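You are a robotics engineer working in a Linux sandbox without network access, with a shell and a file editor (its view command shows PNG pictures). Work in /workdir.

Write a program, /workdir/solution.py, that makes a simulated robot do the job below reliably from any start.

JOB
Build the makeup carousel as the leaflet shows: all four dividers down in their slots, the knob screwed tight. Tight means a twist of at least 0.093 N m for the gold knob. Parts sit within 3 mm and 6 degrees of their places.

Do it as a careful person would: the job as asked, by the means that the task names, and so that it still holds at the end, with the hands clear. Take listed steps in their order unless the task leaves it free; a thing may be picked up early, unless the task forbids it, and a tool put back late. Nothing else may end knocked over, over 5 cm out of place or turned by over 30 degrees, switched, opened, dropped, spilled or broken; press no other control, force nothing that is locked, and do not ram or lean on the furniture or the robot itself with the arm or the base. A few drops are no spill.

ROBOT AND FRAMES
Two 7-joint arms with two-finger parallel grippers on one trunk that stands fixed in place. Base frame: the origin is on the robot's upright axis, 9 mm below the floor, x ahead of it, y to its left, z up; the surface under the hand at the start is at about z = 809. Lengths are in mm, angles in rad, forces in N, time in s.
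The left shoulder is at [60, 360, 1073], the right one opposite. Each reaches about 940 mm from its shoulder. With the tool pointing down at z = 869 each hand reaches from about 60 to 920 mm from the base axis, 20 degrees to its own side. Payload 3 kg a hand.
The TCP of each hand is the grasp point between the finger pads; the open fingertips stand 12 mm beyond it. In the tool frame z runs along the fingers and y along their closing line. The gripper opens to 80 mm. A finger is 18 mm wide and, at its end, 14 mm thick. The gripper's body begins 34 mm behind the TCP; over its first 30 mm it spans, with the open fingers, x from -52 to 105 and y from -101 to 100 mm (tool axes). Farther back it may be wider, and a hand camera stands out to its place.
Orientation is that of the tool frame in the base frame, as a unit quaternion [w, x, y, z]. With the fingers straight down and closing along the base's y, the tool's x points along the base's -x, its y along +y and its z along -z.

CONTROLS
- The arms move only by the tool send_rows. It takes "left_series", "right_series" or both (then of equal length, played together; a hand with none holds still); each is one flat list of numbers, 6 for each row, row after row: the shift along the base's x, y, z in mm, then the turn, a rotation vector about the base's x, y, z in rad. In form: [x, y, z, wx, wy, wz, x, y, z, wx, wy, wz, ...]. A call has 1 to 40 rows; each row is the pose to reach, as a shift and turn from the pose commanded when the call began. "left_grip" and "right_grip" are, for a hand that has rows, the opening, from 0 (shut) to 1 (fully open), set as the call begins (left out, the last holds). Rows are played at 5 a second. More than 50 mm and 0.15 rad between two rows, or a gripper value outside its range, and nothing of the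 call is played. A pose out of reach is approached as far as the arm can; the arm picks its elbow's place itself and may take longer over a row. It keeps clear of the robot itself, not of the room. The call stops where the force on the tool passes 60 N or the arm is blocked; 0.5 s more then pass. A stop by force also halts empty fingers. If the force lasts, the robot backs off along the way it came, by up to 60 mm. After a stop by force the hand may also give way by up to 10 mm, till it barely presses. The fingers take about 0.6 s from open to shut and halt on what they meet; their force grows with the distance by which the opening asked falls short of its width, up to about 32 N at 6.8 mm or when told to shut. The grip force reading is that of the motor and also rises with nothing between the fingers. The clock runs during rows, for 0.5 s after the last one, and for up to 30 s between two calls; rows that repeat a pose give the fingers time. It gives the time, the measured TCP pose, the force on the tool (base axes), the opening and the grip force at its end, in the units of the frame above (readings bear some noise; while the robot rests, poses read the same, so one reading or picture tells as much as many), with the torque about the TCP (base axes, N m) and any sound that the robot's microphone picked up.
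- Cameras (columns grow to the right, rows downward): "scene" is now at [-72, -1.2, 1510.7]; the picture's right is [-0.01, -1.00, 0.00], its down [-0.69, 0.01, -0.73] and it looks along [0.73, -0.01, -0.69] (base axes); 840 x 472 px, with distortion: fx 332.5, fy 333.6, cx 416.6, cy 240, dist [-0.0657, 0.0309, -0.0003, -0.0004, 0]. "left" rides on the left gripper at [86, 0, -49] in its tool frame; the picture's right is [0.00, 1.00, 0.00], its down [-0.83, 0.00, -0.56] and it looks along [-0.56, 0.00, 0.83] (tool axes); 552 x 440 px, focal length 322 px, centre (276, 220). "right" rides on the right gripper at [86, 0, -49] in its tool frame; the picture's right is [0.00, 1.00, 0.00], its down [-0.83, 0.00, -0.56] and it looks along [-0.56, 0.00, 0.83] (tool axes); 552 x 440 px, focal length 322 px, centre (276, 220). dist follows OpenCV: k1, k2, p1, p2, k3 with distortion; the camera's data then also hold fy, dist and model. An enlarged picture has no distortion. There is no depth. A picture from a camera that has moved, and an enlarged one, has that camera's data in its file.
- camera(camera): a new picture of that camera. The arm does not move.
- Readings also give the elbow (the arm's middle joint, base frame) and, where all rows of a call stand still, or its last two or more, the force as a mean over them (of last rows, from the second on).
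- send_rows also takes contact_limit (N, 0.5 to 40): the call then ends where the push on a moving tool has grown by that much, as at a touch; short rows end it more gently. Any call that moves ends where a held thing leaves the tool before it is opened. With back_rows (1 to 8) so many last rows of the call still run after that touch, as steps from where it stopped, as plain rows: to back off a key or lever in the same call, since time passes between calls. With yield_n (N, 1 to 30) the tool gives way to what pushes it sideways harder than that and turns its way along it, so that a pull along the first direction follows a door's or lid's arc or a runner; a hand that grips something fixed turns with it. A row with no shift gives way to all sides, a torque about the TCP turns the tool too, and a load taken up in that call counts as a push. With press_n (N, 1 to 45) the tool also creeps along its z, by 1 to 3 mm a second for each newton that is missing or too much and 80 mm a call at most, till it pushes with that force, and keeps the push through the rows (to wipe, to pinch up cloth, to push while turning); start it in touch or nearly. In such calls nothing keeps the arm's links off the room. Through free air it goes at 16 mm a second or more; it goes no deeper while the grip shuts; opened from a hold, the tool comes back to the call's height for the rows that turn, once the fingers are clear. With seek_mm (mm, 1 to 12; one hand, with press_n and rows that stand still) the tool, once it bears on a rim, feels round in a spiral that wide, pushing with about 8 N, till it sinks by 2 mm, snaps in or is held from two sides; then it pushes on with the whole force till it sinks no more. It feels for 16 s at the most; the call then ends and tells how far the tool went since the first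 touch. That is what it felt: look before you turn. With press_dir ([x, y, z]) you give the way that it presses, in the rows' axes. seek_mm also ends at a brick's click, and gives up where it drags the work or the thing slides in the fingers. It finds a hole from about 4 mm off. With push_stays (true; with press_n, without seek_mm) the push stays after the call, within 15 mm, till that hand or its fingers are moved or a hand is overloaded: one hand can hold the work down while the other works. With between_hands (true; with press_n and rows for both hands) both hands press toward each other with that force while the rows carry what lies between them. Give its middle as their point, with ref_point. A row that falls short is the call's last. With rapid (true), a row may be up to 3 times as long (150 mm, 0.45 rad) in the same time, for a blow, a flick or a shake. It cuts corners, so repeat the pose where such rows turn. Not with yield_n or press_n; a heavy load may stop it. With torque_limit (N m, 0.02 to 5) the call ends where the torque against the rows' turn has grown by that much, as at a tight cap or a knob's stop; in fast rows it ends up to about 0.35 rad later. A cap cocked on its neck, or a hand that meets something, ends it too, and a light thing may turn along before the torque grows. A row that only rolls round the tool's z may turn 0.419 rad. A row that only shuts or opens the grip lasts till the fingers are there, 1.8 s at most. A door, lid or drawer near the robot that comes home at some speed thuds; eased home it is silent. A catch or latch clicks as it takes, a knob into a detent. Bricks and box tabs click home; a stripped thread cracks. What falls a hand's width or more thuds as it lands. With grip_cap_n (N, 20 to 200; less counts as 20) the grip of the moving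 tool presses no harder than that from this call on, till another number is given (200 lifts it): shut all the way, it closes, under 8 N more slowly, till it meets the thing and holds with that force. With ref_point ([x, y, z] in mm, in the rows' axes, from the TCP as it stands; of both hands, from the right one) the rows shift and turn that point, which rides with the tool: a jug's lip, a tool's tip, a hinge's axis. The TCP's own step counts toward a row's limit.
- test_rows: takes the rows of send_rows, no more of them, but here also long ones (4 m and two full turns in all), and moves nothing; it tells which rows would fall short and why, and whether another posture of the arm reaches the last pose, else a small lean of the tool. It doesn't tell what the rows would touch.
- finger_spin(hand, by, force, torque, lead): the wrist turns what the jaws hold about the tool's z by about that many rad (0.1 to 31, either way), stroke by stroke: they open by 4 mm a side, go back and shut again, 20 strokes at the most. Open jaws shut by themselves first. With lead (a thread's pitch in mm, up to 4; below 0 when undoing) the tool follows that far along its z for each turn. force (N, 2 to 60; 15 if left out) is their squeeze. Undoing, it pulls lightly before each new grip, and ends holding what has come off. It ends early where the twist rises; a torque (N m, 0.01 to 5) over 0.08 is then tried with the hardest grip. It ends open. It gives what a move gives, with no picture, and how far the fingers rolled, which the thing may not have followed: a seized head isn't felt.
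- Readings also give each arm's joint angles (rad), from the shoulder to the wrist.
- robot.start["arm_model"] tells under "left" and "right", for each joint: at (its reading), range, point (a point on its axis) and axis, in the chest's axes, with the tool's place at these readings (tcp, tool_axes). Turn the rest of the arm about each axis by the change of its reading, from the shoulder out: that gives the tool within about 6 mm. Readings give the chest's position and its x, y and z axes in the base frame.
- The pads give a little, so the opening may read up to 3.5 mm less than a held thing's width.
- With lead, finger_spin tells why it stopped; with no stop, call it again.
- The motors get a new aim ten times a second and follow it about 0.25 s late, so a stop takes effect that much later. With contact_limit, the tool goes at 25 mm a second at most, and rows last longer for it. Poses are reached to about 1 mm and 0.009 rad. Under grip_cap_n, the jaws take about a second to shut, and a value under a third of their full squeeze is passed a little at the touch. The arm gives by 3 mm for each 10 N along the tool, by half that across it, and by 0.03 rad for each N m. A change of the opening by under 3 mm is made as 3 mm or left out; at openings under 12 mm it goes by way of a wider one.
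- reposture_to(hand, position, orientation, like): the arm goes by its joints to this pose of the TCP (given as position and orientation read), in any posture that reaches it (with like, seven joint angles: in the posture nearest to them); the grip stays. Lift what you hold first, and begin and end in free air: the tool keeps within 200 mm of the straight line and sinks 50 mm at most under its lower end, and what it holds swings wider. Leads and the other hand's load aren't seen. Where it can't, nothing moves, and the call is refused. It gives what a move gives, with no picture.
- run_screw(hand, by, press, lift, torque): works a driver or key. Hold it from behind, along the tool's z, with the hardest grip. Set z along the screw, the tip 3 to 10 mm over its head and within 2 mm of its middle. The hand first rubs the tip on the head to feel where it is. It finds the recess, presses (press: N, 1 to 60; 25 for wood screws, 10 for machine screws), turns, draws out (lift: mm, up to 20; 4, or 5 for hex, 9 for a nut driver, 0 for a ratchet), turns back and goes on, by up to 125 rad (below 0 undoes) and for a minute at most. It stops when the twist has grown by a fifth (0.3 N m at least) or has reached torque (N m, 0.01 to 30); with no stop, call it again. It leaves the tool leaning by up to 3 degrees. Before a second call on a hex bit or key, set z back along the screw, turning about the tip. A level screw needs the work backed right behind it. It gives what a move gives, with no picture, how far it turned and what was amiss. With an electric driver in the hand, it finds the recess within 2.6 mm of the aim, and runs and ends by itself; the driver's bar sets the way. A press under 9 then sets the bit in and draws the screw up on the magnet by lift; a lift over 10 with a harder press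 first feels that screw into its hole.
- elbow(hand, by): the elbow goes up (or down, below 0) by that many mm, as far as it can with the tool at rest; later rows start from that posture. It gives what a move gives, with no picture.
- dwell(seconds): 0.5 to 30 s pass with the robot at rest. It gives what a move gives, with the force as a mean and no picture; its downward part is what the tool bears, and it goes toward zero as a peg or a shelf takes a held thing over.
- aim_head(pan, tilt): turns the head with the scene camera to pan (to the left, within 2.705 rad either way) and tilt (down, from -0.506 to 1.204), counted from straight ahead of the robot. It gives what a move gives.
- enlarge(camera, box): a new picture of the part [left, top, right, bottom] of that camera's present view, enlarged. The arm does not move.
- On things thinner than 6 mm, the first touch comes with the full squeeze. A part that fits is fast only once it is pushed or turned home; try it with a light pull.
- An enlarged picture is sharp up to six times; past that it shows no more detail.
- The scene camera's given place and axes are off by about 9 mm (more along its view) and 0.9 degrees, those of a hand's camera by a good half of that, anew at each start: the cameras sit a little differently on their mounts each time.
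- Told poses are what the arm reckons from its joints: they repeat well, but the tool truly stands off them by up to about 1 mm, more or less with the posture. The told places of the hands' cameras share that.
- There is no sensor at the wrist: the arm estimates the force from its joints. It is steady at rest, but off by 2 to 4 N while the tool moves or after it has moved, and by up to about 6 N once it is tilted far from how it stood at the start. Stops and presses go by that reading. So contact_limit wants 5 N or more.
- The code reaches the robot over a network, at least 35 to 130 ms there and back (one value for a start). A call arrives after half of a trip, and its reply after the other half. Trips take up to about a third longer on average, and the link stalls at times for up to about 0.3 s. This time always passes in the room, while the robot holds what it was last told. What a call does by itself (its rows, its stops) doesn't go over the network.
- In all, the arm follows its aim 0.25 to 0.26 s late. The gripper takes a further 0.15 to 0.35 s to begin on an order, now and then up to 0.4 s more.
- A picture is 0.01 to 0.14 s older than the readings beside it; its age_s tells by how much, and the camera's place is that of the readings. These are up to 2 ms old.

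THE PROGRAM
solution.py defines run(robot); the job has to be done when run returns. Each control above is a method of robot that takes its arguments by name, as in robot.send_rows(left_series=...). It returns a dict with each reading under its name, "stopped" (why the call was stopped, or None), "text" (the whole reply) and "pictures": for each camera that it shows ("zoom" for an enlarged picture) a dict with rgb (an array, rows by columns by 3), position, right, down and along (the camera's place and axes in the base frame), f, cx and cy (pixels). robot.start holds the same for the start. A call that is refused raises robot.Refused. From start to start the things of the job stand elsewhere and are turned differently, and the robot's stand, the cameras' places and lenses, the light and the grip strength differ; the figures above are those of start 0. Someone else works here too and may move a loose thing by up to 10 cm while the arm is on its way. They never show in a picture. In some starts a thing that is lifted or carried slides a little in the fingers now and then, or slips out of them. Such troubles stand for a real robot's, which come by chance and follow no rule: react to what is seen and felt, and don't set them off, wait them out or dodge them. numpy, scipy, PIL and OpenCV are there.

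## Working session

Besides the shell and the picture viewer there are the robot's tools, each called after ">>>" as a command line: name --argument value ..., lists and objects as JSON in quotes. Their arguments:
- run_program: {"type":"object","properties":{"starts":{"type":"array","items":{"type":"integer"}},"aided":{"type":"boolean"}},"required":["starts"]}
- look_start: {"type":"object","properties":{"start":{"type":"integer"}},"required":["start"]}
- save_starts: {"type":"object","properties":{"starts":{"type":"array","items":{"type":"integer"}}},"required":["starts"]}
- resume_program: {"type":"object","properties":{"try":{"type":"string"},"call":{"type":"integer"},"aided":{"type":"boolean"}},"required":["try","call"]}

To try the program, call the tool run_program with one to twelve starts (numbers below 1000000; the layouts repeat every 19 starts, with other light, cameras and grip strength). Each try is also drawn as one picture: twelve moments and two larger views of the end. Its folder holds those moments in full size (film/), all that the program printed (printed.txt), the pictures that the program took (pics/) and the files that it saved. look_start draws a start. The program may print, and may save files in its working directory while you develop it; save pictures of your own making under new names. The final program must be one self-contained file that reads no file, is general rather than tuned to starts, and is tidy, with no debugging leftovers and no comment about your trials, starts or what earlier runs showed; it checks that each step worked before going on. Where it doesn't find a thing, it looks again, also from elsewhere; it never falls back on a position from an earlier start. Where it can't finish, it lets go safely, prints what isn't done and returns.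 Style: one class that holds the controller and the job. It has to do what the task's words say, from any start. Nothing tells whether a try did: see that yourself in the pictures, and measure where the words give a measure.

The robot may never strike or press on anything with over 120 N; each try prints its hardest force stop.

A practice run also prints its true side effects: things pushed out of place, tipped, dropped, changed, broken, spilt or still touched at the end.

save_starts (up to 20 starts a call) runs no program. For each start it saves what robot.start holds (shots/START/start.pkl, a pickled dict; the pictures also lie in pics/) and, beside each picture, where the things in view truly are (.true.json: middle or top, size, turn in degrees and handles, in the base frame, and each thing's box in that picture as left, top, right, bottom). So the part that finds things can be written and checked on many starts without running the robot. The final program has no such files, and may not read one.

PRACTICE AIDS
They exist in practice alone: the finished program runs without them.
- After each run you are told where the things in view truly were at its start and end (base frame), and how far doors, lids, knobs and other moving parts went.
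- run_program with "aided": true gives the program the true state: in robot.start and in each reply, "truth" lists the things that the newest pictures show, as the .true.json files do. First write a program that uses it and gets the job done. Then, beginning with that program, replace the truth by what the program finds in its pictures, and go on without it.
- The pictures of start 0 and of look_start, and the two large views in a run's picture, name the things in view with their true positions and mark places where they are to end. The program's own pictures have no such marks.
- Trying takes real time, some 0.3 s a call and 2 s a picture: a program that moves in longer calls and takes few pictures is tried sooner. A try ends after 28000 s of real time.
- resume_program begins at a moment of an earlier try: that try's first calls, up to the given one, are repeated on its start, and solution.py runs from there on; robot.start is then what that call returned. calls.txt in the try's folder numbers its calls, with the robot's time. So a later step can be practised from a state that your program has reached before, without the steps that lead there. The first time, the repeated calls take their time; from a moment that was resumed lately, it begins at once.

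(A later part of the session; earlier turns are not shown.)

>>> run_program --starts '[39,40,42,43,44,45,47,49,51,52]' --aided true

```text
start 39: the program ran to its end; ended at 1328 s after 482 calls; force stops 0; side effects: none; picture: runs/029_start39/film.png
truly, at the start (base frame, mm): carousel foot middle [726.0, 11.0, 894.0], turned -87.0 degrees; steel bearing middle [650.0, -140.0, 817.0], turned 120.0 degrees; large carousel tray middle [710.0, 187.0, 837.0], turned -75.0 degrees; gold spacer middle [614.0, -206.0, 832.0], turned -118.0 degrees; small carousel tray middle [765.0, -169.0, 826.0], turned -87.0 degrees; pink lipstick plate middle [763.0, -340.0, 821.0], turned -92.0 degrees; pink divider middle [637.0, 340.0, 835.0], turned -87.0 degrees; pink divider middle [682.0, 343.0, 835.0], turned -87.0 degrees; pink divider middle [728.0, 345.0, 835.0], turned -87.0 degrees; pink divider middle [774.0, 348.0, 835.0], turned -87.0 degrees; gold knob middle [643.0, -273.0, 828.0], turned -163.0 degrees; dabber dish middle [903.0, -265.0, 895.0], slid to -0.0 (shut 0.0, open 4.0); carousel work board middle [712.0, 10.0, 815.0], turned -87.0 degrees; polish remover dabber middle [903.0, -265.0, 847.0], turned -87.0 degrees; carousel leaflet middle [930.0, 22.0, 935.0], turned -87.0 degrees; gel pot lid middle [910.0, -375.0, 832.0], turned -87.0 degrees
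truly, at the end (base frame, mm): carousel foot middle [727.0, 10.0, 894.0], turned -87.0 degrees; large carousel tray middle [728.0, 10.0, 859.0], turned 127.0 degrees; gold spacer middle [728.0, 10.0, 902.0], turned -68.0 degrees; small carousel tray middle [728.0, 10.0, 934.0], turned -88.0 degrees; pink lipstick plate middle [728.0, 10.0, 955.0], turned -82.0 degrees; pink divider middle [761.0, 35.0, 861.0], turned -143.0 degrees; pink divider middle [753.0, -23.0, 861.0], turned 127.0 degrees; pink divider middle [693.0, -17.0, 861.0], turned 37.0 degrees; pink divider middle [703.0, 43.0, 861.0], turned -53.0 degrees; gold knob middle [727.0, 10.0, 980.0], turned 0.0 degrees
truly, parts that move: dabber dish slides from 0 (shut) to 4 (open) mm: -0 at the start, -0 to -0 on the way, -0 at the end; nail care drawer slides from 0 (shut) to 425 (open) mm: 0 at the start, 0 to 0 on the way, 0 at the end; makeup drawer slides from 0 (shut) to 425 (open) mm: 0 at the start, 0 to 0 on the way, 0 at the end
42 bearing: there is less room round it than it seemed
57 bearing: it is no longer where it was
482 The carousel is built and its knob is tight.
[] cpu 282 pics 205

start 40: the program ran to its end; ended at 1340 s after 427 calls; force stops 0; side effects: none; picture: runs/029_start40/film.png
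truly, at the start (base frame, mm): carousel foot middle [661.0, 2.0, 894.0], turned -87.0 degrees; steel bearing middle [603.0, -126.0, 813.0], turned -87.0 degrees; large carousel tray middle [630.0, 197.0, 834.0], turned -34.0 degrees; gold spacer middle [573.0, -190.0, 829.0], turned -19.0 degrees; small carousel tray middle [704.0, -215.0, 823.0], turned 7.0 degrees; pink lipstick plate middle [740.0, -344.0, 817.0], turned -174.0 degrees; pink divider middle [570.0, 346.0, 832.0], turned -87.0 degrees; pink divider middle [618.0, 349.0, 832.0], turned -87.0 degrees; pink divider middle [665.0, 351.0, 832.0], turned -87.0 degrees; pink divider middle [713.0, 353.0, 832.0], turned -87.0 degrees; gold knob middle [561.0, -279.0, 825.0], turned 132.0 degrees; carousel work board middle [646.0, 1.0, 811.0], turned -87.0 degrees; dabber dish middle [836.0, -275.0, 891.0], slid to -0.0 (shut 0.0, open 4.0); polish remover dabber middle [836.0, -275.0, 842.0], turned -87.0 degrees; nail polish bottle middle [550.0, -171.0, 669.0], turned -87.0 degrees; nail polish bottle middle [552.0, -215.0, 669.0], turned -91.0 degrees
truly, at the end (base frame, mm): carousel foot middle [662.0, 1.0, 894.0], turned -87.0 degrees; large carousel tray middle [661.0, 1.0, 857.0], turned 166.0 degrees; gold spacer middle [662.0, 1.0, 902.0], turned 21.0 degrees; small carousel tray middle [662.0, 1.0, 935.0], turned 7.0 degrees; pink lipstick plate middle [662.0, 1.0, 957.0], turned -170.0 degrees; pink divider middle [650.0, -42.0, 859.0], turned 76.0 degrees; pink divider middle [703.0, -10.0, 859.0], turned 166.0 degrees; pink divider middle [672.0, 44.0, 859.0], turned -105.0 degrees; pink divider middle [617.0, 12.0, 859.0], turned -15.0 degrees; gold knob middle [662.0, 1.0, 983.0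], turned -35.0 degrees
truly, parts that move: dabber dish slides from 0 (shut) to 4 (open) mm: -0 at the start, -0 to -0 on the way, -0 at the end; nail care drawer slides from 0 (shut) to 425 (open) mm: 59.3 at the start, 59.3 to 59.3 on the way, 59.3 at the end; makeup drawer slides from 0 (shut) to 425 (open) mm: 0 at the start, 0 to 0 on the way, 0 at the end
427 The carousel is built and its knob is tight.
[] cpu 268 pics 185

start 42: the program ran to its end; ended at 1358 s after 474 calls; force stops 0; side effects: none; picture: runs/029_start42/film.png
truly, at the start (base frame, mm): carousel foot middle [628.0, -64.0, 882.0], turned -95.0 degrees; steel bearing middle [513.0, -162.0, 805.0], turned 36.0 degrees; large carousel tray middle [637.0, 114.0, 824.0], turned -83.0 degrees; gold spacer middle [522.0, -461.0, 820.0], turned -144.0 degrees; small carousel tray middle [640.0, -248.0, 814.0], turned -95.0 degrees; pink lipstick plate middle [641.0, -434.0, 808.0], turned -113.0 degrees; pink divider middle [587.0, 278.0, 822.0], turned -95.0 degrees; pink divider middle [633.0, 274.0, 822.0], turned -95.0 degrees; pink divider middle [679.0, 270.0, 822.0], turned -95.0 degrees; pink divider middle [725.0, 266.0, 822.0], turned -95.0 degrees; gold knob middle [521.0, -40.0, 816.0], turned 11.0 degrees; carousel work board middle [613.0, -62.0, 802.0], turned -95.0 degrees; dabber dish middle [765.0, -354.0, 883.0], slid to -0.0 (shut 0.0, open 4.0); carousel leaflet middle [833.0, -74.0, 922.0], turned -95.0 degrees; spare toothbrush head middle [805.0, 200.0, 831.0], turned -95.0 degrees; spare toothbrush head middle [807.0, 229.0, 831.0], turned -95.0 degrees
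truly, at the end (base frame, mm): carousel foot middle [626.0, -68.0, 882.0], turned -116.0 degrees; large carousel tray middle [626.0, -68.0, 846.0], turned 59.0 degrees; gold spacer middle [626.0, -68.0, 890.0], turned -108.0 degrees; small carousel tray middle [626.0, -68.0, 922.0], turned -108.0 degrees; pink lipstick plate middle [626.0, -68.0, 944.0], turned -125.0 degrees; pink divider middle [605.0, -104.0, 848.0], turned 59.0 degrees; pink divider middle [664.0, -90.0, 848.0], turned 149.0 degrees; pink divider middle [648.0, -30.0, 848.0], turned -121.0 degrees; pink divider middle [590.0, -46.0, 848.0], turned -31.0 degrees; gold knob middle [626.0, -68.0, 968.0], turned -22.0 degrees; dabber dish middle [765.0, -354.0, 883.0], slid to -0.0 (shut 0.0, open 4.0)
truly, parts that move: dabber dish slides from 0 (shut) to 4 (open) mm: -0 at the start, -0 to -0 on the way, -0 at the end; nail care drawer slides from 0 (shut) to 425 (open) mm: 0 at the start, 0 to 0 on the way, 0 at the end; makeup drawer slides from 0 (shut) to 425 (open) mm: 0 at the start, 0 to 0 on the way, 0 at the end
75 large tray: it is no longer where it was
398 knob: the other hand cannot take it as it is held
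474 The carousel is built and its knob is tight.
[] cpu 278 pics 199

start 43: the program ran to its end; ended at 1351 s after 452 calls; force stops 0; side effects: none; picture: runs/029_start43/film.png
truly, at the start (base frame, mm): carousel foot middle [690.0, 50.0, 900.0], turned -84.0 degrees; steel bearing middle [792.0, -262.0, 821.0], turned 94.0 degrees; large carousel tray middle [618.0, 217.0, 841.0], turned 111.0 degrees; gold spacer middle [699.0, -292.0, 837.0], turned -168.0 degrees; small carousel tray middle [738.0, -131.0, 831.0], turned -84.0 degrees; pink lipstick plate middle [756.0, -382.0, 823.0], turned -84.0 degrees; pink divider middle [583.0, 381.0, 839.0], turned -84.0 degrees; pink divider middle [629.0, 386.0, 839.0], turned -84.0 degrees; pink divider middle [676.0, 391.0, 839.0], turned -84.0 degrees; pink divider middle [722.0, 395.0, 839.0], turned -84.0 degrees; gold knob middle [610.0, -342.0, 833.0], turned 33.0 degrees; spare toothbrush head middle [813.0, 334.0, 847.0], turned -84.0 degrees; spare toothbrush head middle [810.0, 364.0, 847.0], turned -84.0 degrees; dabber dish middle [880.0, -217.0, 899.0], slid to -0.0 (shut 0.0, open 4.0); carousel work board middle [676.0, 48.0, 819.0], turned -84.0 degrees; tweezers middle [812.0, 429.0, 812.0], turned -4.0 degrees
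truly, at the end (base frame, mm): carousel foot middle [689.0, 49.0, 900.0], turned -93.0 degrees; large carousel tray middle [689.0, 49.0, 864.0], turned -112.0 degrees; gold spacer middle [689.0, 49.0, 908.0], turned -127.0 degrees; small carousel tray middle [689.0, 49.0, 941.0], turned -94.0 degrees; pink lipstick plate middle [689.0, 49.0, 962.0], turned -86.0 degrees; pink divider middle [674.0, 10.0, 866.0], turned 68.0 degrees; pink divider middle [730.0, 33.0, 866.0], turned 158.0 degrees; pink divider middle [706.0, 90.0, 866.0], turned -112.0 degrees; pink divider middle [650.0, 65.0, 866.0], turned -22.0 degrees; gold knob middle [689.0, 49.0, 987.0], turned 151.0 degrees
truly, parts that move: dabber dish slides from 0 (shut) to 4 (open) mm: -0 at the start, -0 to -0 on the way, -0 at the end; nail care drawer slides from 0 (shut) to 425 (open) mm: 0 at the start, 0 to 0 on the way, 0 at the end; makeup drawer slides from 0 (shut) to 425 (open) mm: 0 at the start, 0 to 0 on the way, 0 at the end
42 bearing: there is less room round it than it seemed
452 The carousel is built and its knob is tight.
[] cpu 284 pics 195

start 44: the program ran to its end; ended at 1259 s after 438 calls; force stops 0; side effects: none; picture: runs/029_start44/film.png
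truly, at the start (base frame, mm): carousel foot middle [566.0, -74.0, 883.0], turned -94.0 degrees; steel bearing middle [457.0, -89.0, 805.0], turned 2.0 degrees; large carousel tray middle [581.0, 94.0, 825.0], turned 165.0 degrees; gold spacer middle [551.0, -363.0, 820.0], turned -30.0 degrees; small carousel tray middle [582.0, -258.0, 814.0], turned -94.0 degrees; pink lipstick plate middle [566.0, -510.0, 806.0], turned -60.0 degrees; pink divider middle [519.0, 265.0, 823.0], turned -94.0 degrees; pink divider middle [565.0, 262.0, 823.0], turned -94.0 degrees; pink divider middle [611.0, 259.0, 823.0], turned -94.0 degrees; pink divider middle [657.0, 255.0, 823.0], turned -94.0 degrees; gold knob middle [467.0, -278.0, 816.0], turned 61.0 degrees; dabber dish middle [707.0, -370.0, 883.0], slid to -0.0 (shut 0.0, open 4.0); polish remover dabber middle [707.0, -370.0, 835.0], turned -94.0 degrees; gel pot lid middle [699.0, -480.0, 820.0], turned -94.0 degrees; gel polish pot middle [699.0, -480.0, 804.0], turned -94.0 degrees; spare toothbrush head middle [740.0, 214.0, 831.0], turned -94.0 degrees
truly, at the end (base frame, mm): carousel foot middle [565.0, -73.0, 883.0], turned -104.0 degrees; large carousel tray middle [565.0, -74.0, 847.0], turned -33.0 degrees; gold spacer middle [565.0, -73.0, 890.0], turned -38.0 degrees; small carousel tray middle [565.0, -73.0, 923.0], turned -101.0 degrees; pink lipstick plate middle [565.0, -73.0, 944.0], turned -67.0 degrees; pink divider middle [542.0, -110.0, 849.0], turned 57.0 degrees; pink divider middle [601.0, -97.0, 849.0], turned 147.0 degrees; pink divider middle [589.0, -38.0, 849.0], turned -123.0 degrees; pink divider middle [530.0, -51.0, 849.0], turned -34.0 degrees; gold knob middle [565.0,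 -73.0, 968.0], turned 134.0 degrees; dabber dish middle [707.0, -370.0, 883.0], slid to -0.0 (shut 0.0, open 4.0); gel pot lid middle [699.0, -480.0, 820.0], turned -94.0 degrees; polish remover dabber middle [707.0, -370.0, 835.0], turned -94.0 degrees; gel polish pot middle [699.0, -480.0, 804.0], turned -94.0 degrees; first false fingernail middle [694.0, -548.0, 813.0], turned -94.0 degrees
truly, parts that move: dabber dish slides from 0 (shut) to 4 (open) mm: -0 at the start, -0 to -0 on the way, -0 at the end; makeup mirror head turns from 0 (shut) to 40 (open) degrees: 0 at the start, 0 to 0 on the way, 0 at the end; nail care drawer slides from 0 (shut) to 425 (open) mm: 0 at the start, 0 to 0 on the way, 0 at the end; makeup drawer slides from 0 (shut) to 425 (open) mm: 0 at the start, 0 to 0 on the way, 0 at the end
438 The carousel is built and its knob is tight.
[] cpu 255 pics 185

start 45: the program did not end by itself; ended at 54 s after 37 calls; force stops 0; side effects: none; picture: runs/029_start45/film.png
truly, at the start (base frame, mm): carousel foot middle [735.0, -119.0, 885.0], turned -107.0 degrees; steel bearing middle [643.0, -263.0, 809.0], turned -157.0 degrees; large carousel tray middle [697.0, 84.0, 828.0], turned 10.0 degrees; gold spacer middle [700.0, -552.0, 816.0], turned -90.0 degrees; small carousel tray middle [742.0, -294.0, 818.0], turned -93.0 degrees; pink lipstick plate middle [698.0, -455.0, 812.0], turned -11.0 degrees; pink divider middle [670.0, 224.0, 826.0], turned -93.0 degrees; pink divider middle [716.0, 222.0, 826.0], turned -93.0 degrees; pink divider middle [761.0, 219.0, 826.0], turned -93.0 degrees; pink divider middle [807.0, 217.0, 826.0], turned -93.0 degrees; gold knob middle [611.0, -191.0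, 819.0], turned -106.0 degrees; spare toothbrush head middle [902.0, 157.0, 835.0], turned -93.0 degrees; spare toothbrush head middle [900.0, 127.0, 835.0], turned -93.0 degrees; tweezers middle [916.0, 232.0, 800.0], turned -13.0 degrees; pacifier middle [922.0, 341.0, 820.0], turned -93.0 degrees; carousel work board middle [709.0, -111.0, 806.0], turned -93.0 degrees
truly, at the end (base frame, mm): carousel foot middle [735.0, -119.0, 885.0], turned -107.0 degrees; steel bearing middle [643.0, -263.0, 809.0], turned -157.0 degrees; large carousel tray middle [697.0, 84.0, 828.0], turned 10.0 degrees; gold spacer middle [700.0, -552.0, 816.0], turned -90.0 degrees; small carousel tray middle [742.0, -294.0, 818.0], turned -93.0 degrees; pink lipstick plate middle [698.0, -455.0, 812.0], turned -11.0 degrees; pink divider middle [670.0, 224.0, 826.0], turned -93.0 degrees; pink divider middle [716.0, 222.0, 826.0], turned -93.0 degrees; pink divider middle [761.0, 219.0, 826.0], turned -93.0 degrees; pink divider middle [807.0, 217.0, 826.0], turned -93.0 degrees; gold knob middle [611.0, -191.0, 819.0], turned -106.0 degrees
truly, parts that move: dabber dish slides from 0 (shut) to 4 (open) mm: -0 at the start, -0 to -0 on the way, -0 at the end; nail care drawer slides from 0 (shut) to 425 (open) mm: 58.6 at the start, 58.6 to 58.6 on the way, 58.6 at the end

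start 47: the program ran to its end; ended at 1308 s after 460 calls; force stops 0; side effects: none; picture: runs/029_start47/film.png
truly, at the start (base frame, mm): carousel foot middle [473.0, 40.0, 893.0], turned 167.0 degrees; steel bearing middle [437.0, -349.0, 816.0], turned -148.0 degrees; large carousel tray middle [502.0, 232.0, 835.0], turned -109.0 degrees; gold spacer middle [469.0, -223.0, 831.0], turned -53.0 degrees; small carousel tray middle [572.0, -157.0, 825.0], turned -91.0 degrees; pink lipstick plate middle [592.0, -357.0, 819.0], turned -172.0 degrees; pink divider middle [482.0, 358.0, 833.0], turned -91.0 degrees; pink divider middle [528.0, 357.0, 833.0], turned -91.0 degrees; pink divider middle [573.0, 356.0, 833.0], turned -91.0 degrees; pink divider middle [619.0, 355.0, 833.0], turned -91.0 degrees; gold knob middle [579.0, -81.0, 827.0], turned -3.0 degrees; dabber dish middle [711.0, -271.0, 894.0], slid to -0.0 (shut 0.0, open 4.0); carousel leaflet middle [756.0, 13.0, 929.0], turned -91.0 degrees; polish remover dabber middle [711.0, -271.0, 845.0], turned -91.0 degrees; gel pot lid middle [710.0, -381.0, 831.0], turned -91.0 degrees; nail gel brush middle [770.0, -342.0, 809.0], turned 4.0 degrees
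truly, at the end (base frame, mm): carousel foot middle [470.0, 40.0, 893.0], turned 157.0 degrees; large carousel tray middle [470.0, 39.0, 857.0], turned 32.0 degrees; gold spacer middle [470.0, 40.0, 900.0], turned -42.0 degrees; small carousel tray middle [470.0, 39.0, 932.0], turned -95.0 degrees; pink lipstick plate middle [470.0, 39.0, 953.0], turned -180.0 degrees; pink divider middle [434.0, 17.0, 859.0], turned 32.0 degrees; pink divider middle [493.0, 3.0, 859.0], turned 122.0 degrees; pink divider middle [447.0, 76.0, 859.0], turned -58.0 degrees; pink divider middle [506.0, 61.0, 859.0], turned -148.0 degrees; gold knob middle [470.0, 40.0, 978.0], turned 48.0 degrees; dabber dish middle [711.0, -271.0, 894.0], slid to -0.0 (shut 0.0, open 4.0); spare toothbrush head middle [708.0, 314.0, 842.0], turned -91.0 degrees; gel pot lid middle [710.0, -381.0, 831.0], turned -91.0 degrees; spare toothbrush head middle [707.0, 284.0, 842.0], turned -91.0 degrees; polish remover dabber middle [711.0, -271.0, 845.0], turned -91.0 degrees; first false fingernail middle [709.0, -449.0, 824.0], turned -91.0 degrees
truly, parts that move: dabber dish slides from 0 (shut) to 4 (open) mm: -0 at the start, -0 to -0 on the way, -0 at the end; makeup mirror head turns from 0 (shut) to 40 (open) degrees: 0 at the start, 0 to 0 on the way, 0 at the end; nail care drawer slides from 0 (shut) to 425 (open) mm: 0 at the start, 0 to 0 on the way, 0 at the end; makeup drawer slides from 0 (shut) to 425 (open) mm: 38.2 at the start, 38.2 to 38.2 on the way, 38.2 at the end
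85 large tray: it slipped out of the fingers
460 The carousel is built and its knob is tight.
[] cpu 278 pics 197

start 49: the program ran to its end; ended at 1345 s after 459 calls; force stops 0; side effects: none; picture: runs/029_start49/film.png
truly, at the start (base frame, mm): carousel foot middle [620.0, -117.0, 891.0], turned 109.0 degrees; steel bearing middle [583.0, -276.0, 810.0], turned -163.0 degrees; large carousel tray middle [657.0, 80.0, 831.0], turned -117.0 degrees; gold spacer middle [732.0, -186.0, 826.0], turned -156.0 degrees; small carousel tray middle [706.0, -309.0, 820.0], turned -92.0 degrees; pink lipstick plate middle [702.0, -459.0, 814.0], turned -92.0 degrees; pink divider middle [616.0, 233.0, 829.0], turned -92.0 degrees; pink divider middle [664.0, 232.0, 829.0], turned -92.0 degrees; pink divider middle [712.0, 231.0, 829.0], turned -92.0 degrees; pink divider middle [760.0, 230.0, 829.0], turned -92.0 degrees; gold knob middle [612.0, -509.0, 822.0], turned 175.0 degrees; spare toothbrush head middle [840.0, 177.0, 836.0], turned -92.0 degrees; spare toothbrush head middle [839.0, 147.0, 836.0], turned -92.0 degrees; tweezers middle [852.0, 253.0, 801.0], turned -12.0 degrees; carousel work board middle [666.0, -118.0, 808.0], turned -92.0 degrees; pacifier middle [855.0, 362.0, 821.0], turned -92.0 degrees
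truly, at the end (base frame, mm): carousel foot middle [619.0, -116.0, 891.0], turned 105.0 degrees; large carousel tray middle [619.0, -116.0, 854.0], turned 99.0 degrees; gold spacer middle [619.0, -116.0, 899.0], turned -161.0 degrees; small carousel tray middle [619.0, -116.0, 933.0], turned -96.0 degrees; pink lipstick plate middle [619.0, -116.0, 955.0], turned -96.0 degrees; pink divider middle [662.0, -110.0, 856.0], turned -171.0 degrees; pink divider middle [626.0, -160.0, 856.0], turned 99.0 degrees; pink divider middle [576.0, -122.0, 856.0], turned 9.0 degrees; pink divider middle [613.0, -72.0, 856.0], turned -81.0 degrees; gold knob middle [619.0, -116.0, 980.0], turned -34.0 degrees
truly, parts that move: dabber dish slides from 0 (shut) to 4 (open) mm: -0 at the start, -0 to -0 on the way, -0 at the end; nail care drawer slides from 0 (shut) to 425 (open) mm: 0 at the start, 0 to 0 on the way, 0 at the end; makeup drawer slides from 0 (shut) to 425 (open) mm: 0 at the start, 0 to 0 on the way, 0 at the end; first aid drawer slides from 0 (shut) to 425 (open) mm: -0 at the start, -0 to -0 on the way, -0 at the end
392 knob: it does not run down the thread
459 The carousel is built and its knob is tight.
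[] cpu 283 pics 195

start 51: the program ran to its end; ended at 1283 s after 441 calls; force stops 0; side effects: none; picture: runs/029_start51/film.png
truly, at the start (base frame, mm): carousel foot middle [607.0, -42.0, 885.0], turned -30.0 degrees; steel bearing middle [555.0, -162.0, 809.0], turned 10.0 degrees; large carousel tray middle [672.0, 129.0, 828.0], turned -81.0 degrees; gold spacer middle [533.0, -405.0, 824.0], turned 83.0 degrees; small carousel tray middle [686.0, -222.0, 818.0], turned -93.0 degrees; pink lipstick plate middle [637.0, -441.0, 813.0], turned -149.0 degrees; pink divider middle [618.0, 286.0, 827.0], turned -93.0 degrees; pink divider middle [662.0, 283.0, 827.0], turned -93.0 degrees; pink divider middle [707.0, 281.0, 827.0], turned -93.0 degrees; pink divider middle [752.0, 278.0, 827.0], turned -93.0 degrees; gold knob middle [579.0, -276.0, 820.0], turned -127.0 degrees; carousel work board middle [655.0, -43.0, 807.0], turned -93.0 degrees; dabber dish middle [814.0, -338.0, 888.0], slid to -0.0 (shut 0.0, open 4.0); spare toothbrush head middle [836.0, 217.0, 836.0], turned -93.0 degrees; spare toothbrush head middle [838.0, 247.0, 836.0], turned -93.0 degrees; lipstick cap middle [596.0, 253.0, 680.0], turned -89.0 degrees
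truly, at the end (base frame, mm): carousel foot middle [607.0, -29.0, 885.0], turned -32.0 degrees; large carousel tray middle [607.0, -30.0, 850.0], turned -111.0 degrees; gold spacer middle [607.0, -30.0, 892.0], turned 130.0 degrees; small carousel tray middle [607.0, -30.0, 924.0], turned -95.0 degrees; pink lipstick plate middle [607.0, -30.0, 944.0], turned -149.0 degrees; pink divider middle [592.0, -67.0, 852.0], turned 69.0 degrees; pink divider middle [644.0, -44.0, 852.0], turned 159.0 degrees; pink divider middle [622.0, 10.0, 852.0], turned -111.0 degrees; pink divider middle [569.0, -15.0, 852.0], turned -21.0 degrees; gold knob middle [607.0, -29.0, 968.0], turned -4.0 degrees
truly, parts that move: dabber dish slides from 0 (shut) to 4 (open) mm: -0 at the start, -0 to -0 on the way, -0 at the end; nail care drawer slides from 0 (shut) to 425 (open) mm: 0 at the start, 0 to 0 on the way, 0 at the end; face powder lid turns from 0 (shut) to 120 (open) degrees: -0 at the start, -0 to -0 on the way, -0 at the end; makeup drawer slides from 0 (shut) to 425 (open) mm: 52.7 at the start, 52.7 to 52.7 on the way, 52.7 at the end
79 large tray: there is less room round it than it seemed
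441 The carousel is built and its knob is tight.
[] cpu 279 pics 196

start 52: the program ran to its end; ended at 1542 s after 556 calls; force stops 0; side effects: none; picture: runs/029_start52/film.png
truly, at the start (base frame, mm): carousel foot middle [662.0, 33.0, 887.0], turned 96.0 degrees; steel bearing middle [651.0, -92.0, 809.0], turned -86.0 degrees; large carousel tray middle [685.0, 207.0, 829.0], turned -74.0 degrees; gold spacer middle [633.0, -173.0, 824.0], turned 80.0 degrees; small carousel tray middle [741.0, -191.0, 819.0], turned 16.0 degrees; pink lipstick plate middle [775.0, -337.0, 813.0], turned -74.0 degrees; pink divider middle [609.0, 360.0, 827.0], turned -86.0 degrees; pink divider middle [655.0, 363.0, 827.0], turned -86.0 degrees; pink divider middle [700.0, 367.0, 827.0], turned -86.0 degrees; pink divider middle [746.0, 370.0, 827.0], turned -86.0 degrees; gold knob middle [646.0, -334.0, 820.0], turned -137.0 degrees; carousel work board middle [690.0, 30.0, 807.0], turned -86.0 degrees; spare toothbrush head middle [840.0, 293.0, 835.0], turned -86.0 degrees; dabber dish middle [889.0, -260.0, 888.0], slid to -0.0 (shut 0.0, open 4.0)
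truly, at the end (base frame, mm): carousel foot middle [622.0, 73.0, 887.0], turned 86.0 degrees; large carousel tray middle [621.0, 73.0, 851.0], turned -21.0 degrees; gold spacer middle [622.0, 73.0, 894.0], turned 81.0 degrees; small carousel tray middle [621.0, 73.0, 927.0], turned -6.0 degrees; pink lipstick plate middle [621.0, 73.0, 948.0], turned -94.0 degrees; pink divider middle [583.0, 87.0, 853.0], turned -21.0 degrees; pink divider middle [606.0, 34.0, 853.0], turned 69.0 degrees; pink divider middle [660.0, 57.0, 853.0], turned 159.0 degrees; pink divider middle [637.0, 113.0, 853.0], turned -111.0 degrees; gold knob middle [622.0, 73.0, 972.0], turned -146.0 degrees
truly, parts that move: dabber dish slides from 0 (shut) to 4 (open) mm: -0 at the start, -0 to -0 on the way, -0 at the end; nail care drawer slides from 0 (shut) to 425 (open) mm: 0 at the start, 0 to 0 on the way, 0 at the end; makeup drawer slides from 0 (shut) to 425 (open) mm: 0 at the start, 0 to 0 on the way, 0 at the end
42 bearing: there is less room round it than it seemed
95 large tray: there is less room round it than it seemed
232 divider: it slipped out of the fingers
255 divider: there is less room round it than it seemed
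556 The carousel is built and its knob is tight.
[('pink divider', 180)] cpu 467 pics 241
```

```bash
cd /workdir; ls runs | tail -12; ls runs/029_start45; tail -5 runs/029_start45/calls.txt; cat runs/029_start45/printed.txt | head; tail -12 runs/029_start45/log.txt; wc -l dev/p*.py
```

```text
027_start38
028_start38
029_start39
029_start40
029_start42
029_start43
029_start44
029_start45
029_start47
029_start49
029_start51
029_start52
calls.txt
film
film.png
pics
printed.txt
solution.py
33 53.0 s enlarge
34 53.1 s enlarge
35 53.8 s enlarge
36 53.9 s enlarge
37 54.0 s enlarge
   332 dev/p1_head.py
   328 dev/p2_see.py
   216 dev/p3_arm.py
   242 dev/p4_find.py
   197 dev/p5_plan.py
   373 dev/p6_job.py
    30 dev/prof.py
  1718 totaltail: cannot open 'runs/029_start45/log.txt' for reading: No such file or directory
```

```bash
cd /workdir; cat dev/p5_plan.py
```

```text
    # ---------------------------------------------------------------- grasps

    def symmetries(self, kind):
        """Changes of a part's pose that leave it as it is."""
        spins = [self.turn(z=angle) for angle in self.around({"divider": 2, "large tray": 4}.get(kind, 24))]
        return spins + [self.flip(kind) @ spin for spin in spins if kind in ("bearing", "spacer")]

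    def round_grasps(self, kind):
        """The pads go across a round stretch of the part, and the hand leans about their line."""
        grasps = []
        for index, (low, middle, high, width) in enumerate(np.multiply(HOLDS[kind], self.scale)):
            for lean in 0.24 * (np.arange(-13, 14) if kind in TUMBLED else np.arange(-3, 4)):
                extent = 8.9 * abs(np.cos(lean)) + 8.7 * abs(np.sin(lean))
                pads = self.shift(z=np.clip(middle, low + extent, high - extent))
                pose = pads @ self.tool(PI / 4, lean) @ self.shift(z=-3.5)
                final = index == 0 and abs(lean) < (0.1 if kind == "knob" else 0.8)
                cost = abs(lean - LEAN.get(kind, 0)) * (1.5 if kind in LEAN else 0.5) if final else 0.2 * index
                grasps.append(SimpleNamespace(pose=pose, width=width, final=final, cost=cost))
        return grasps

    def divider_grasps(self):
        """By the faces from any side, or by two edges from the front."""
        half, top = np.max(DIVIDER, 0) * self.scale
        faces = [(-15, top - 3, 0.3, 0), (-15, top - 3, 0.6, 0.5), (-12, top - 3, 0, 0.8)]
        grasps = [SimpleNamespace(pose=self.shift(x, 0, z) @ self.tool(0, lean), width=2.6, final=True, cost=cost)
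                  for x, z, lean, cost in faces]
        for lean in self.around(12):
            x, z = np.clip(40 * np.array([-np.sin(lean), np.cos(lean)]), (2 - half, 2 - top / 2), (half - 2, top / 2 - 2))
            grasps.append(SimpleNamespace(pose=self.shift(x, 0, top / 2 + z) @ self.tool(0, lean), width=2.6,
                                          final=False, cost=0))
        front = self.shift(0, -2, top / 2) @ self.turn(x=-PI / 2)
        for quarter, offset, lean in itertools.product(range(4), (-11, 0, 11), (0, -0.25, 0.25)):
            tips = front @ self.turn(z=quarter * PI / 2) @ self.shift(offset, 0, 8.7 * abs(np.sin(lean)))
            grasps.append(SimpleNamespace(pose=tips @ self.tool(0, lean) @ self.shift(z=-12.4), final=False,
                                          width=2 * half if quarter % 2 else top, cost=0.2 + 4 * abs(lean)))
        return grasps

    def grasps(self, kind):
        """Ways to hold a part: the tool's pose in its frame, the width, whether it can be fitted so, a cost."""
        return self.divider_grasps() if kind == "divider" else self.round_grasps(kind)

    def seats(self, kind):
        """The poses in which a part may sit in the carousel."""
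        if kind != "divider":
            return [self.foot.pose @ self.shift(z=SEAT[kind] * self.scale) @ self.turn(z=a) for a in self.around(36)]
        slot = self.shift(-SLOT_RADIUS * self.scale, 0, (SEAT[kind] - SEAT["large tray"]) * self.scale)
        slots = [self.tray.pose @ self.turn(z=angle) @ slot for angle in self.around(4)]
        return [slot for slot in slots if all(self.apart(slot, part.pose)[0] > 20 for part in self.parts if part.fitted)]

    def entry(self, kind):
        """How far over its seat a part is still clear of the rod or the slot."""
        return (HEIGHT["large tray"] + 4 if kind == "divider" else HEIGHT["foot"] - SEAT[kind] + 6) * self.scale

    def way_in(self, kind):
        """Poses, in its seat's frame, that a part has to pass; a divider dips its outer end in first."""
        over = self.shift(z=self.entry(kind))
        if kind != "divider":
            return [over, over @ self.shift(z=-20)]
        corner = self.shift(DIVIDER[0][0] * self.scale)
        return [over] + [self.shift(x, 0, z * self.scale) @ corner @ self.turn(y=-dip) @ np.linalg.inv(corner)
                         for x, z, dip in ((1.5, 30, 0.3), (1.5, 19, 0.3), (0, 11, 0), (0, -2, 0))]

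    def handy_seats(self, hand, part, hold, width):
        """Yields the strains and the seats for which a hand has the reach and the room, the easiest first."""
        points, way, seats = self.solids(part), self.way_in(part.kind), self.seats(part.kind)
        extremes = [self.shift(z=8) @ way[0], *way[1:-1], np.eye(4)]
        strains = [max(self.strain(hand, seat @ step @ hold) for step in extremes) for seat in seats]
        for strain, seat in sorted(zip(strains, seats), key=lambda option: option[0]):
            if strain < 1 and all(self.clearance(hand, seat @ step @ hold, width + 12, points) > 0.5 for step in way):
                yield strain, seat

    def backed_off(self, pose, distance):
        """A tool pose moved as nearly upward as the pads allow."""
        return self.shift(*distance * self.unit(np.array([0, 0, 1]) - pose[2, 1] * pose[:3, 1])) @ pose

    def can_take(self, part, choice):
        """Whether a hand has room to come down on a part."""
        pose = part.pose @ choice.symmetry @ choice.grasp.pose
        tips = self.outward(pose, self.box_points(self.finger_boxes(choice.opening), 999))
        points = self.obstacles(choice.hand, part)
        return (tips[:, 2].min() > self.ground(pose[:3, 3]) - 2.5
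                and self.gap(pose, choice.opening, self.skin(part.kind, part.pose)) > 0.3
                and all(self.clearance(choice.hand, self.backed_off(pose, height), choice.opening, points) > choice.margin
                        for height in (0, 10, 20, 40, 60, 90, 120)))

    def fittings(self, hand, part):
        """The grasps by which a part can be fitted, each with the effort that it takes a hand."""
        return [(grasp, next(self.handy_seats(hand, part, grasp.pose, grasp.width), [3])[0])
                for grasp in self.grasps(part.kind) if grasp.final]

    def takers(self, kind, hold, width, fittings):
        """Ways for the other hand to take a held part so that it can be fitted, the best first."""
        giver, found = self.hand_skin(hold, width + 8), []
        for (grasp, effort), symmetry in itertools.product(fittings, self.symmetries(kind)[::1 if kind == "divider" else 6]):
            pose = symmetry @ grasp.pose
            gap = min(self.gap(pose @ self.shift(z=-back), grasp.width + 12, giver) for back in (0, 15, 40))
            if effort < 1 and gap > 2.5 and pose[:3, 2] @ hold[:3, 2] < 0.1:
                found.append(SimpleNamespace(grasp=grasp, symmetry=symmetry, opening=grasp.width + 12,
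                                             cost=0.3 * grasp.cost + effort + 3 / gap))
        return sorted(found, key=lambda taker: taker.cost)

    def choices(self, hand, part, grasp, extra):
        """The ways within a hand's reach to take a part by one grasp, with their costs."""
        found = []
        for symmetry in self.symmetries(part.kind):
            pose = part.pose @ symmetry @ grasp.pose
            strain = max(self.strain(hand, self.backed_off(pose, z)) for z in (0, 60)) if pose[2, 2] < -0.55 else 1
            if strain < 1:
                repeats = sum(np.all(np.less(self.apart(tried, pose), (8, 0.3))) for tried in part.tried)
                found += [SimpleNamespace(hand=hand, grasp=grasp, symmetry=symmetry, opening=grasp.width + play,
                                          margin=margin, cost=extra + grasp.cost + strain + 0.4 * repeats + price)
                          for play, margin, price in ((16, 5, 0), (7, 1.5, 0.7))]
        return found

    def choose(self, part):
        """The best way, if any, to take a part: ready to be fitted, else to be handed over, else to be put elsewhere."""
        fittings = {hand: self.fittings(hand, part) for hand in SIDE}
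        interim = [(hand, grasp) for hand in SIDE for grasp in self.grasps(part.kind) if not grasp.final]
        to_fit = ((hand, grasp, effort) for hand in SIDE for grasp, effort in fittings[hand])
        to_pass = ((hand, grasp, taker.cost) for hand, grasp in interim
                   for taker in self.takers(part.kind, grasp.pose, grasp.width, fittings[OTHER[hand]])[:1])
        to_move = ((hand, grasp, 0) for hand, grasp in interim)
        for plans in (to_fit, to_pass, to_move):
            choices = [choice for hand, grasp, extra in plans for choice in self.choices(hand, part, grasp, extra)]
            for choice in sorted(choices, key=lambda choice: choice.cost):
                pose = part.pose @ choice.symmetry @ choice.grasp.pose
                if self.can_take(part, choice) and self.in_reach(choice.hand, [self.backed_off(pose, 60), pose]):
                    return choice
        return None

    def fingertips(self, spot, yaw, lean):
        """The tool pose with the lowest edge of the shut fingers on a spot."""
        return self.shift(*spot) @ self.tool(yaw, lean) @ self.shift(-8.7 * np.sign(lean), 0, -12.4)

    def ways_to_press(self, hand):
        """Yields ways for shut fingers to just over a divider's top, clear of the hand that turns the knob."""
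        swept = [self.hand_skin(self.pose(OTHER[hand]) @ self.turn(z=angle), 40) for angle in self.around(16)]
        points, poses = np.vstack([self.obstacles(hand, *self.dividers), *swept]), []
        for divider in self.dividers:
            inward = self.unit((self.tray.pose - divider.pose)[:3, 3] * (1, 1, 0))
            spot = self.outward(divider.pose, (0, 0, HEIGHT["divider"] * self.scale)) - 9 * inward
            poses += [self.fingertips(spot, np.arctan2(inward[1], inward[0]) + skew, 0.95) for skew in (0, -0.4, 0.4)]
        outside = self.slack_yaw(hand, self.foot.pose[:3, 3])
        for pose in sorted(poses, key=lambda pose: abs(self.unfold(hand, pose)[5] - outside)):
            way = [self.shift(z=8) @ pose @ self.shift(z=-back) for back in (130, 60, 0)]
            if (all(self.strain(hand, goal) < 1 and self.clearance(hand, goal, 0, points) > 2 for goal in [*way, pose])
                    and self.in_reach(hand, [*way, pose])):
                yield way

    def slides(self, part, points):
        """The ways that a part can slide along the ground, those that end with the most room round it first."""
        skin, middle = self.skin(part.kind, part.pose)[::3], self.middle(part.kind, part.pose)
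        standing = points[points[:, 2] > skin[:, 2].min()]
        solid, plan = cKDTree(standing), cKDTree(standing[:, :2])
        least = min(solid.query(skin)[0].min() - 0.7, 2.5)

        def cramped(way):
            x, y, _ = self.inward(self.board.pose, middle + way)
            return max(0, abs(x + 15) - 45) + max(0, abs(y) - 330) - min(plan.query((skin + way)[:, :2])[0].min(), 50)

        ways = [length * self.turn(z=angle)[:3, 0] for length in (35, 65) for angle in self.around(24)]
        ways = [way for way in ways if all(solid.query(skin + way * n / 8)[0].min() > least for n in range(1, 9))]
        return sorted(ways, key=cramped)

    def meetings(self, part, taker):
        """Poses of the held part, over the board, in which both hands should get at it, with their costs."""
        giver, holds = part.hand, {part.hand: np.linalg.inv(part.grip), OTHER[part.hand]: taker.symmetry @ taker.grasp.pose}
        leftward = self.unit(holds["right"][:3, 2] - holds["left"][:3, 2])
        across = self.turn(x=-PI / 2) @ self.swing(leftward).T @ self.shift(*-self.middle(part.kind, np.eye(4)))
        options = []
        for roll, spot in itertools.product(self.around(24), self.grid([-30], np.linspace(-270, 270, 7), range(90, 330, 40))):
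            pose = self.shift(*self.outward(self.board.pose, spot)) @ self.turn(y=roll) @ across
            fingers = [(pose @ hold)[:3, 2] for hold in holds.values()]
            if all(z < 0.1 and x > -0.4 for x, _, z in fingers):
                strain = max(self.strain(hand, pose @ hold) for hand, hold in holds.items())
                over_stack = np.linalg.norm((pose - self.foot.pose)[:2, 3]) < 120
                cost = taker.cost + strain + spot[2] / 300 + abs(pose[1, 3]) / 600 + over_stack
                options += [(cost, taker, pose)] * int(strain < 1)
        return options

    def free_place(self, part):
        """A pose on the board, in reach of both hands if it may be, in which the held part can be put down."""
        hand, hold, points = part.hand, np.linalg.inv(part.grip), self.obstacles(part.hand)
        up = max(np.vstack([np.eye(3), -np.eye(3)]), key=lambda axis: 0.3 * axis[2] - axis @ hold[:3, 2])
        lying = self.swing(up).T @ self.shift(*-self.middle(part.kind, np.eye(4)))
        lying[2, 3] -= self.skin(part.kind, lying)[:, 2].min()
        spots = self.outward(self.board.pose, self.grid(range(-70, 51, 20), range(-340, 281, 20), [0]))
        room = cKDTree(points[points[:, 2] < spots[0, 2] + 100, :2]).query(spots[:, :2])[0] - self.radius(part.kind)
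        far = cdist(spots, [self.shoulder(side) for side in SIDE]).max(1)
        lying[2, 3] += max(0, 9 - self.outward(lying @ hold, self.box_points(HAND_BOXES, 999))[:, 2].min())
        for index in np.argsort(far - 2 * np.minimum(room, 40)):
            poses = [self.shift(*spots[index]) @ self.turn(z=yaw) @ lying for yaw in self.around(12) if room[index] > 8]
            for pose in sorted(poses, key=lambda pose: self.strain(hand, pose @ hold)):
                if self.strain(hand, pose @ hold) < 1 and self.clearance(hand, pose @ hold, part.width + 12, points) > 5:
                    return pose
        raise RuntimeError("there is no room to put it down")
```

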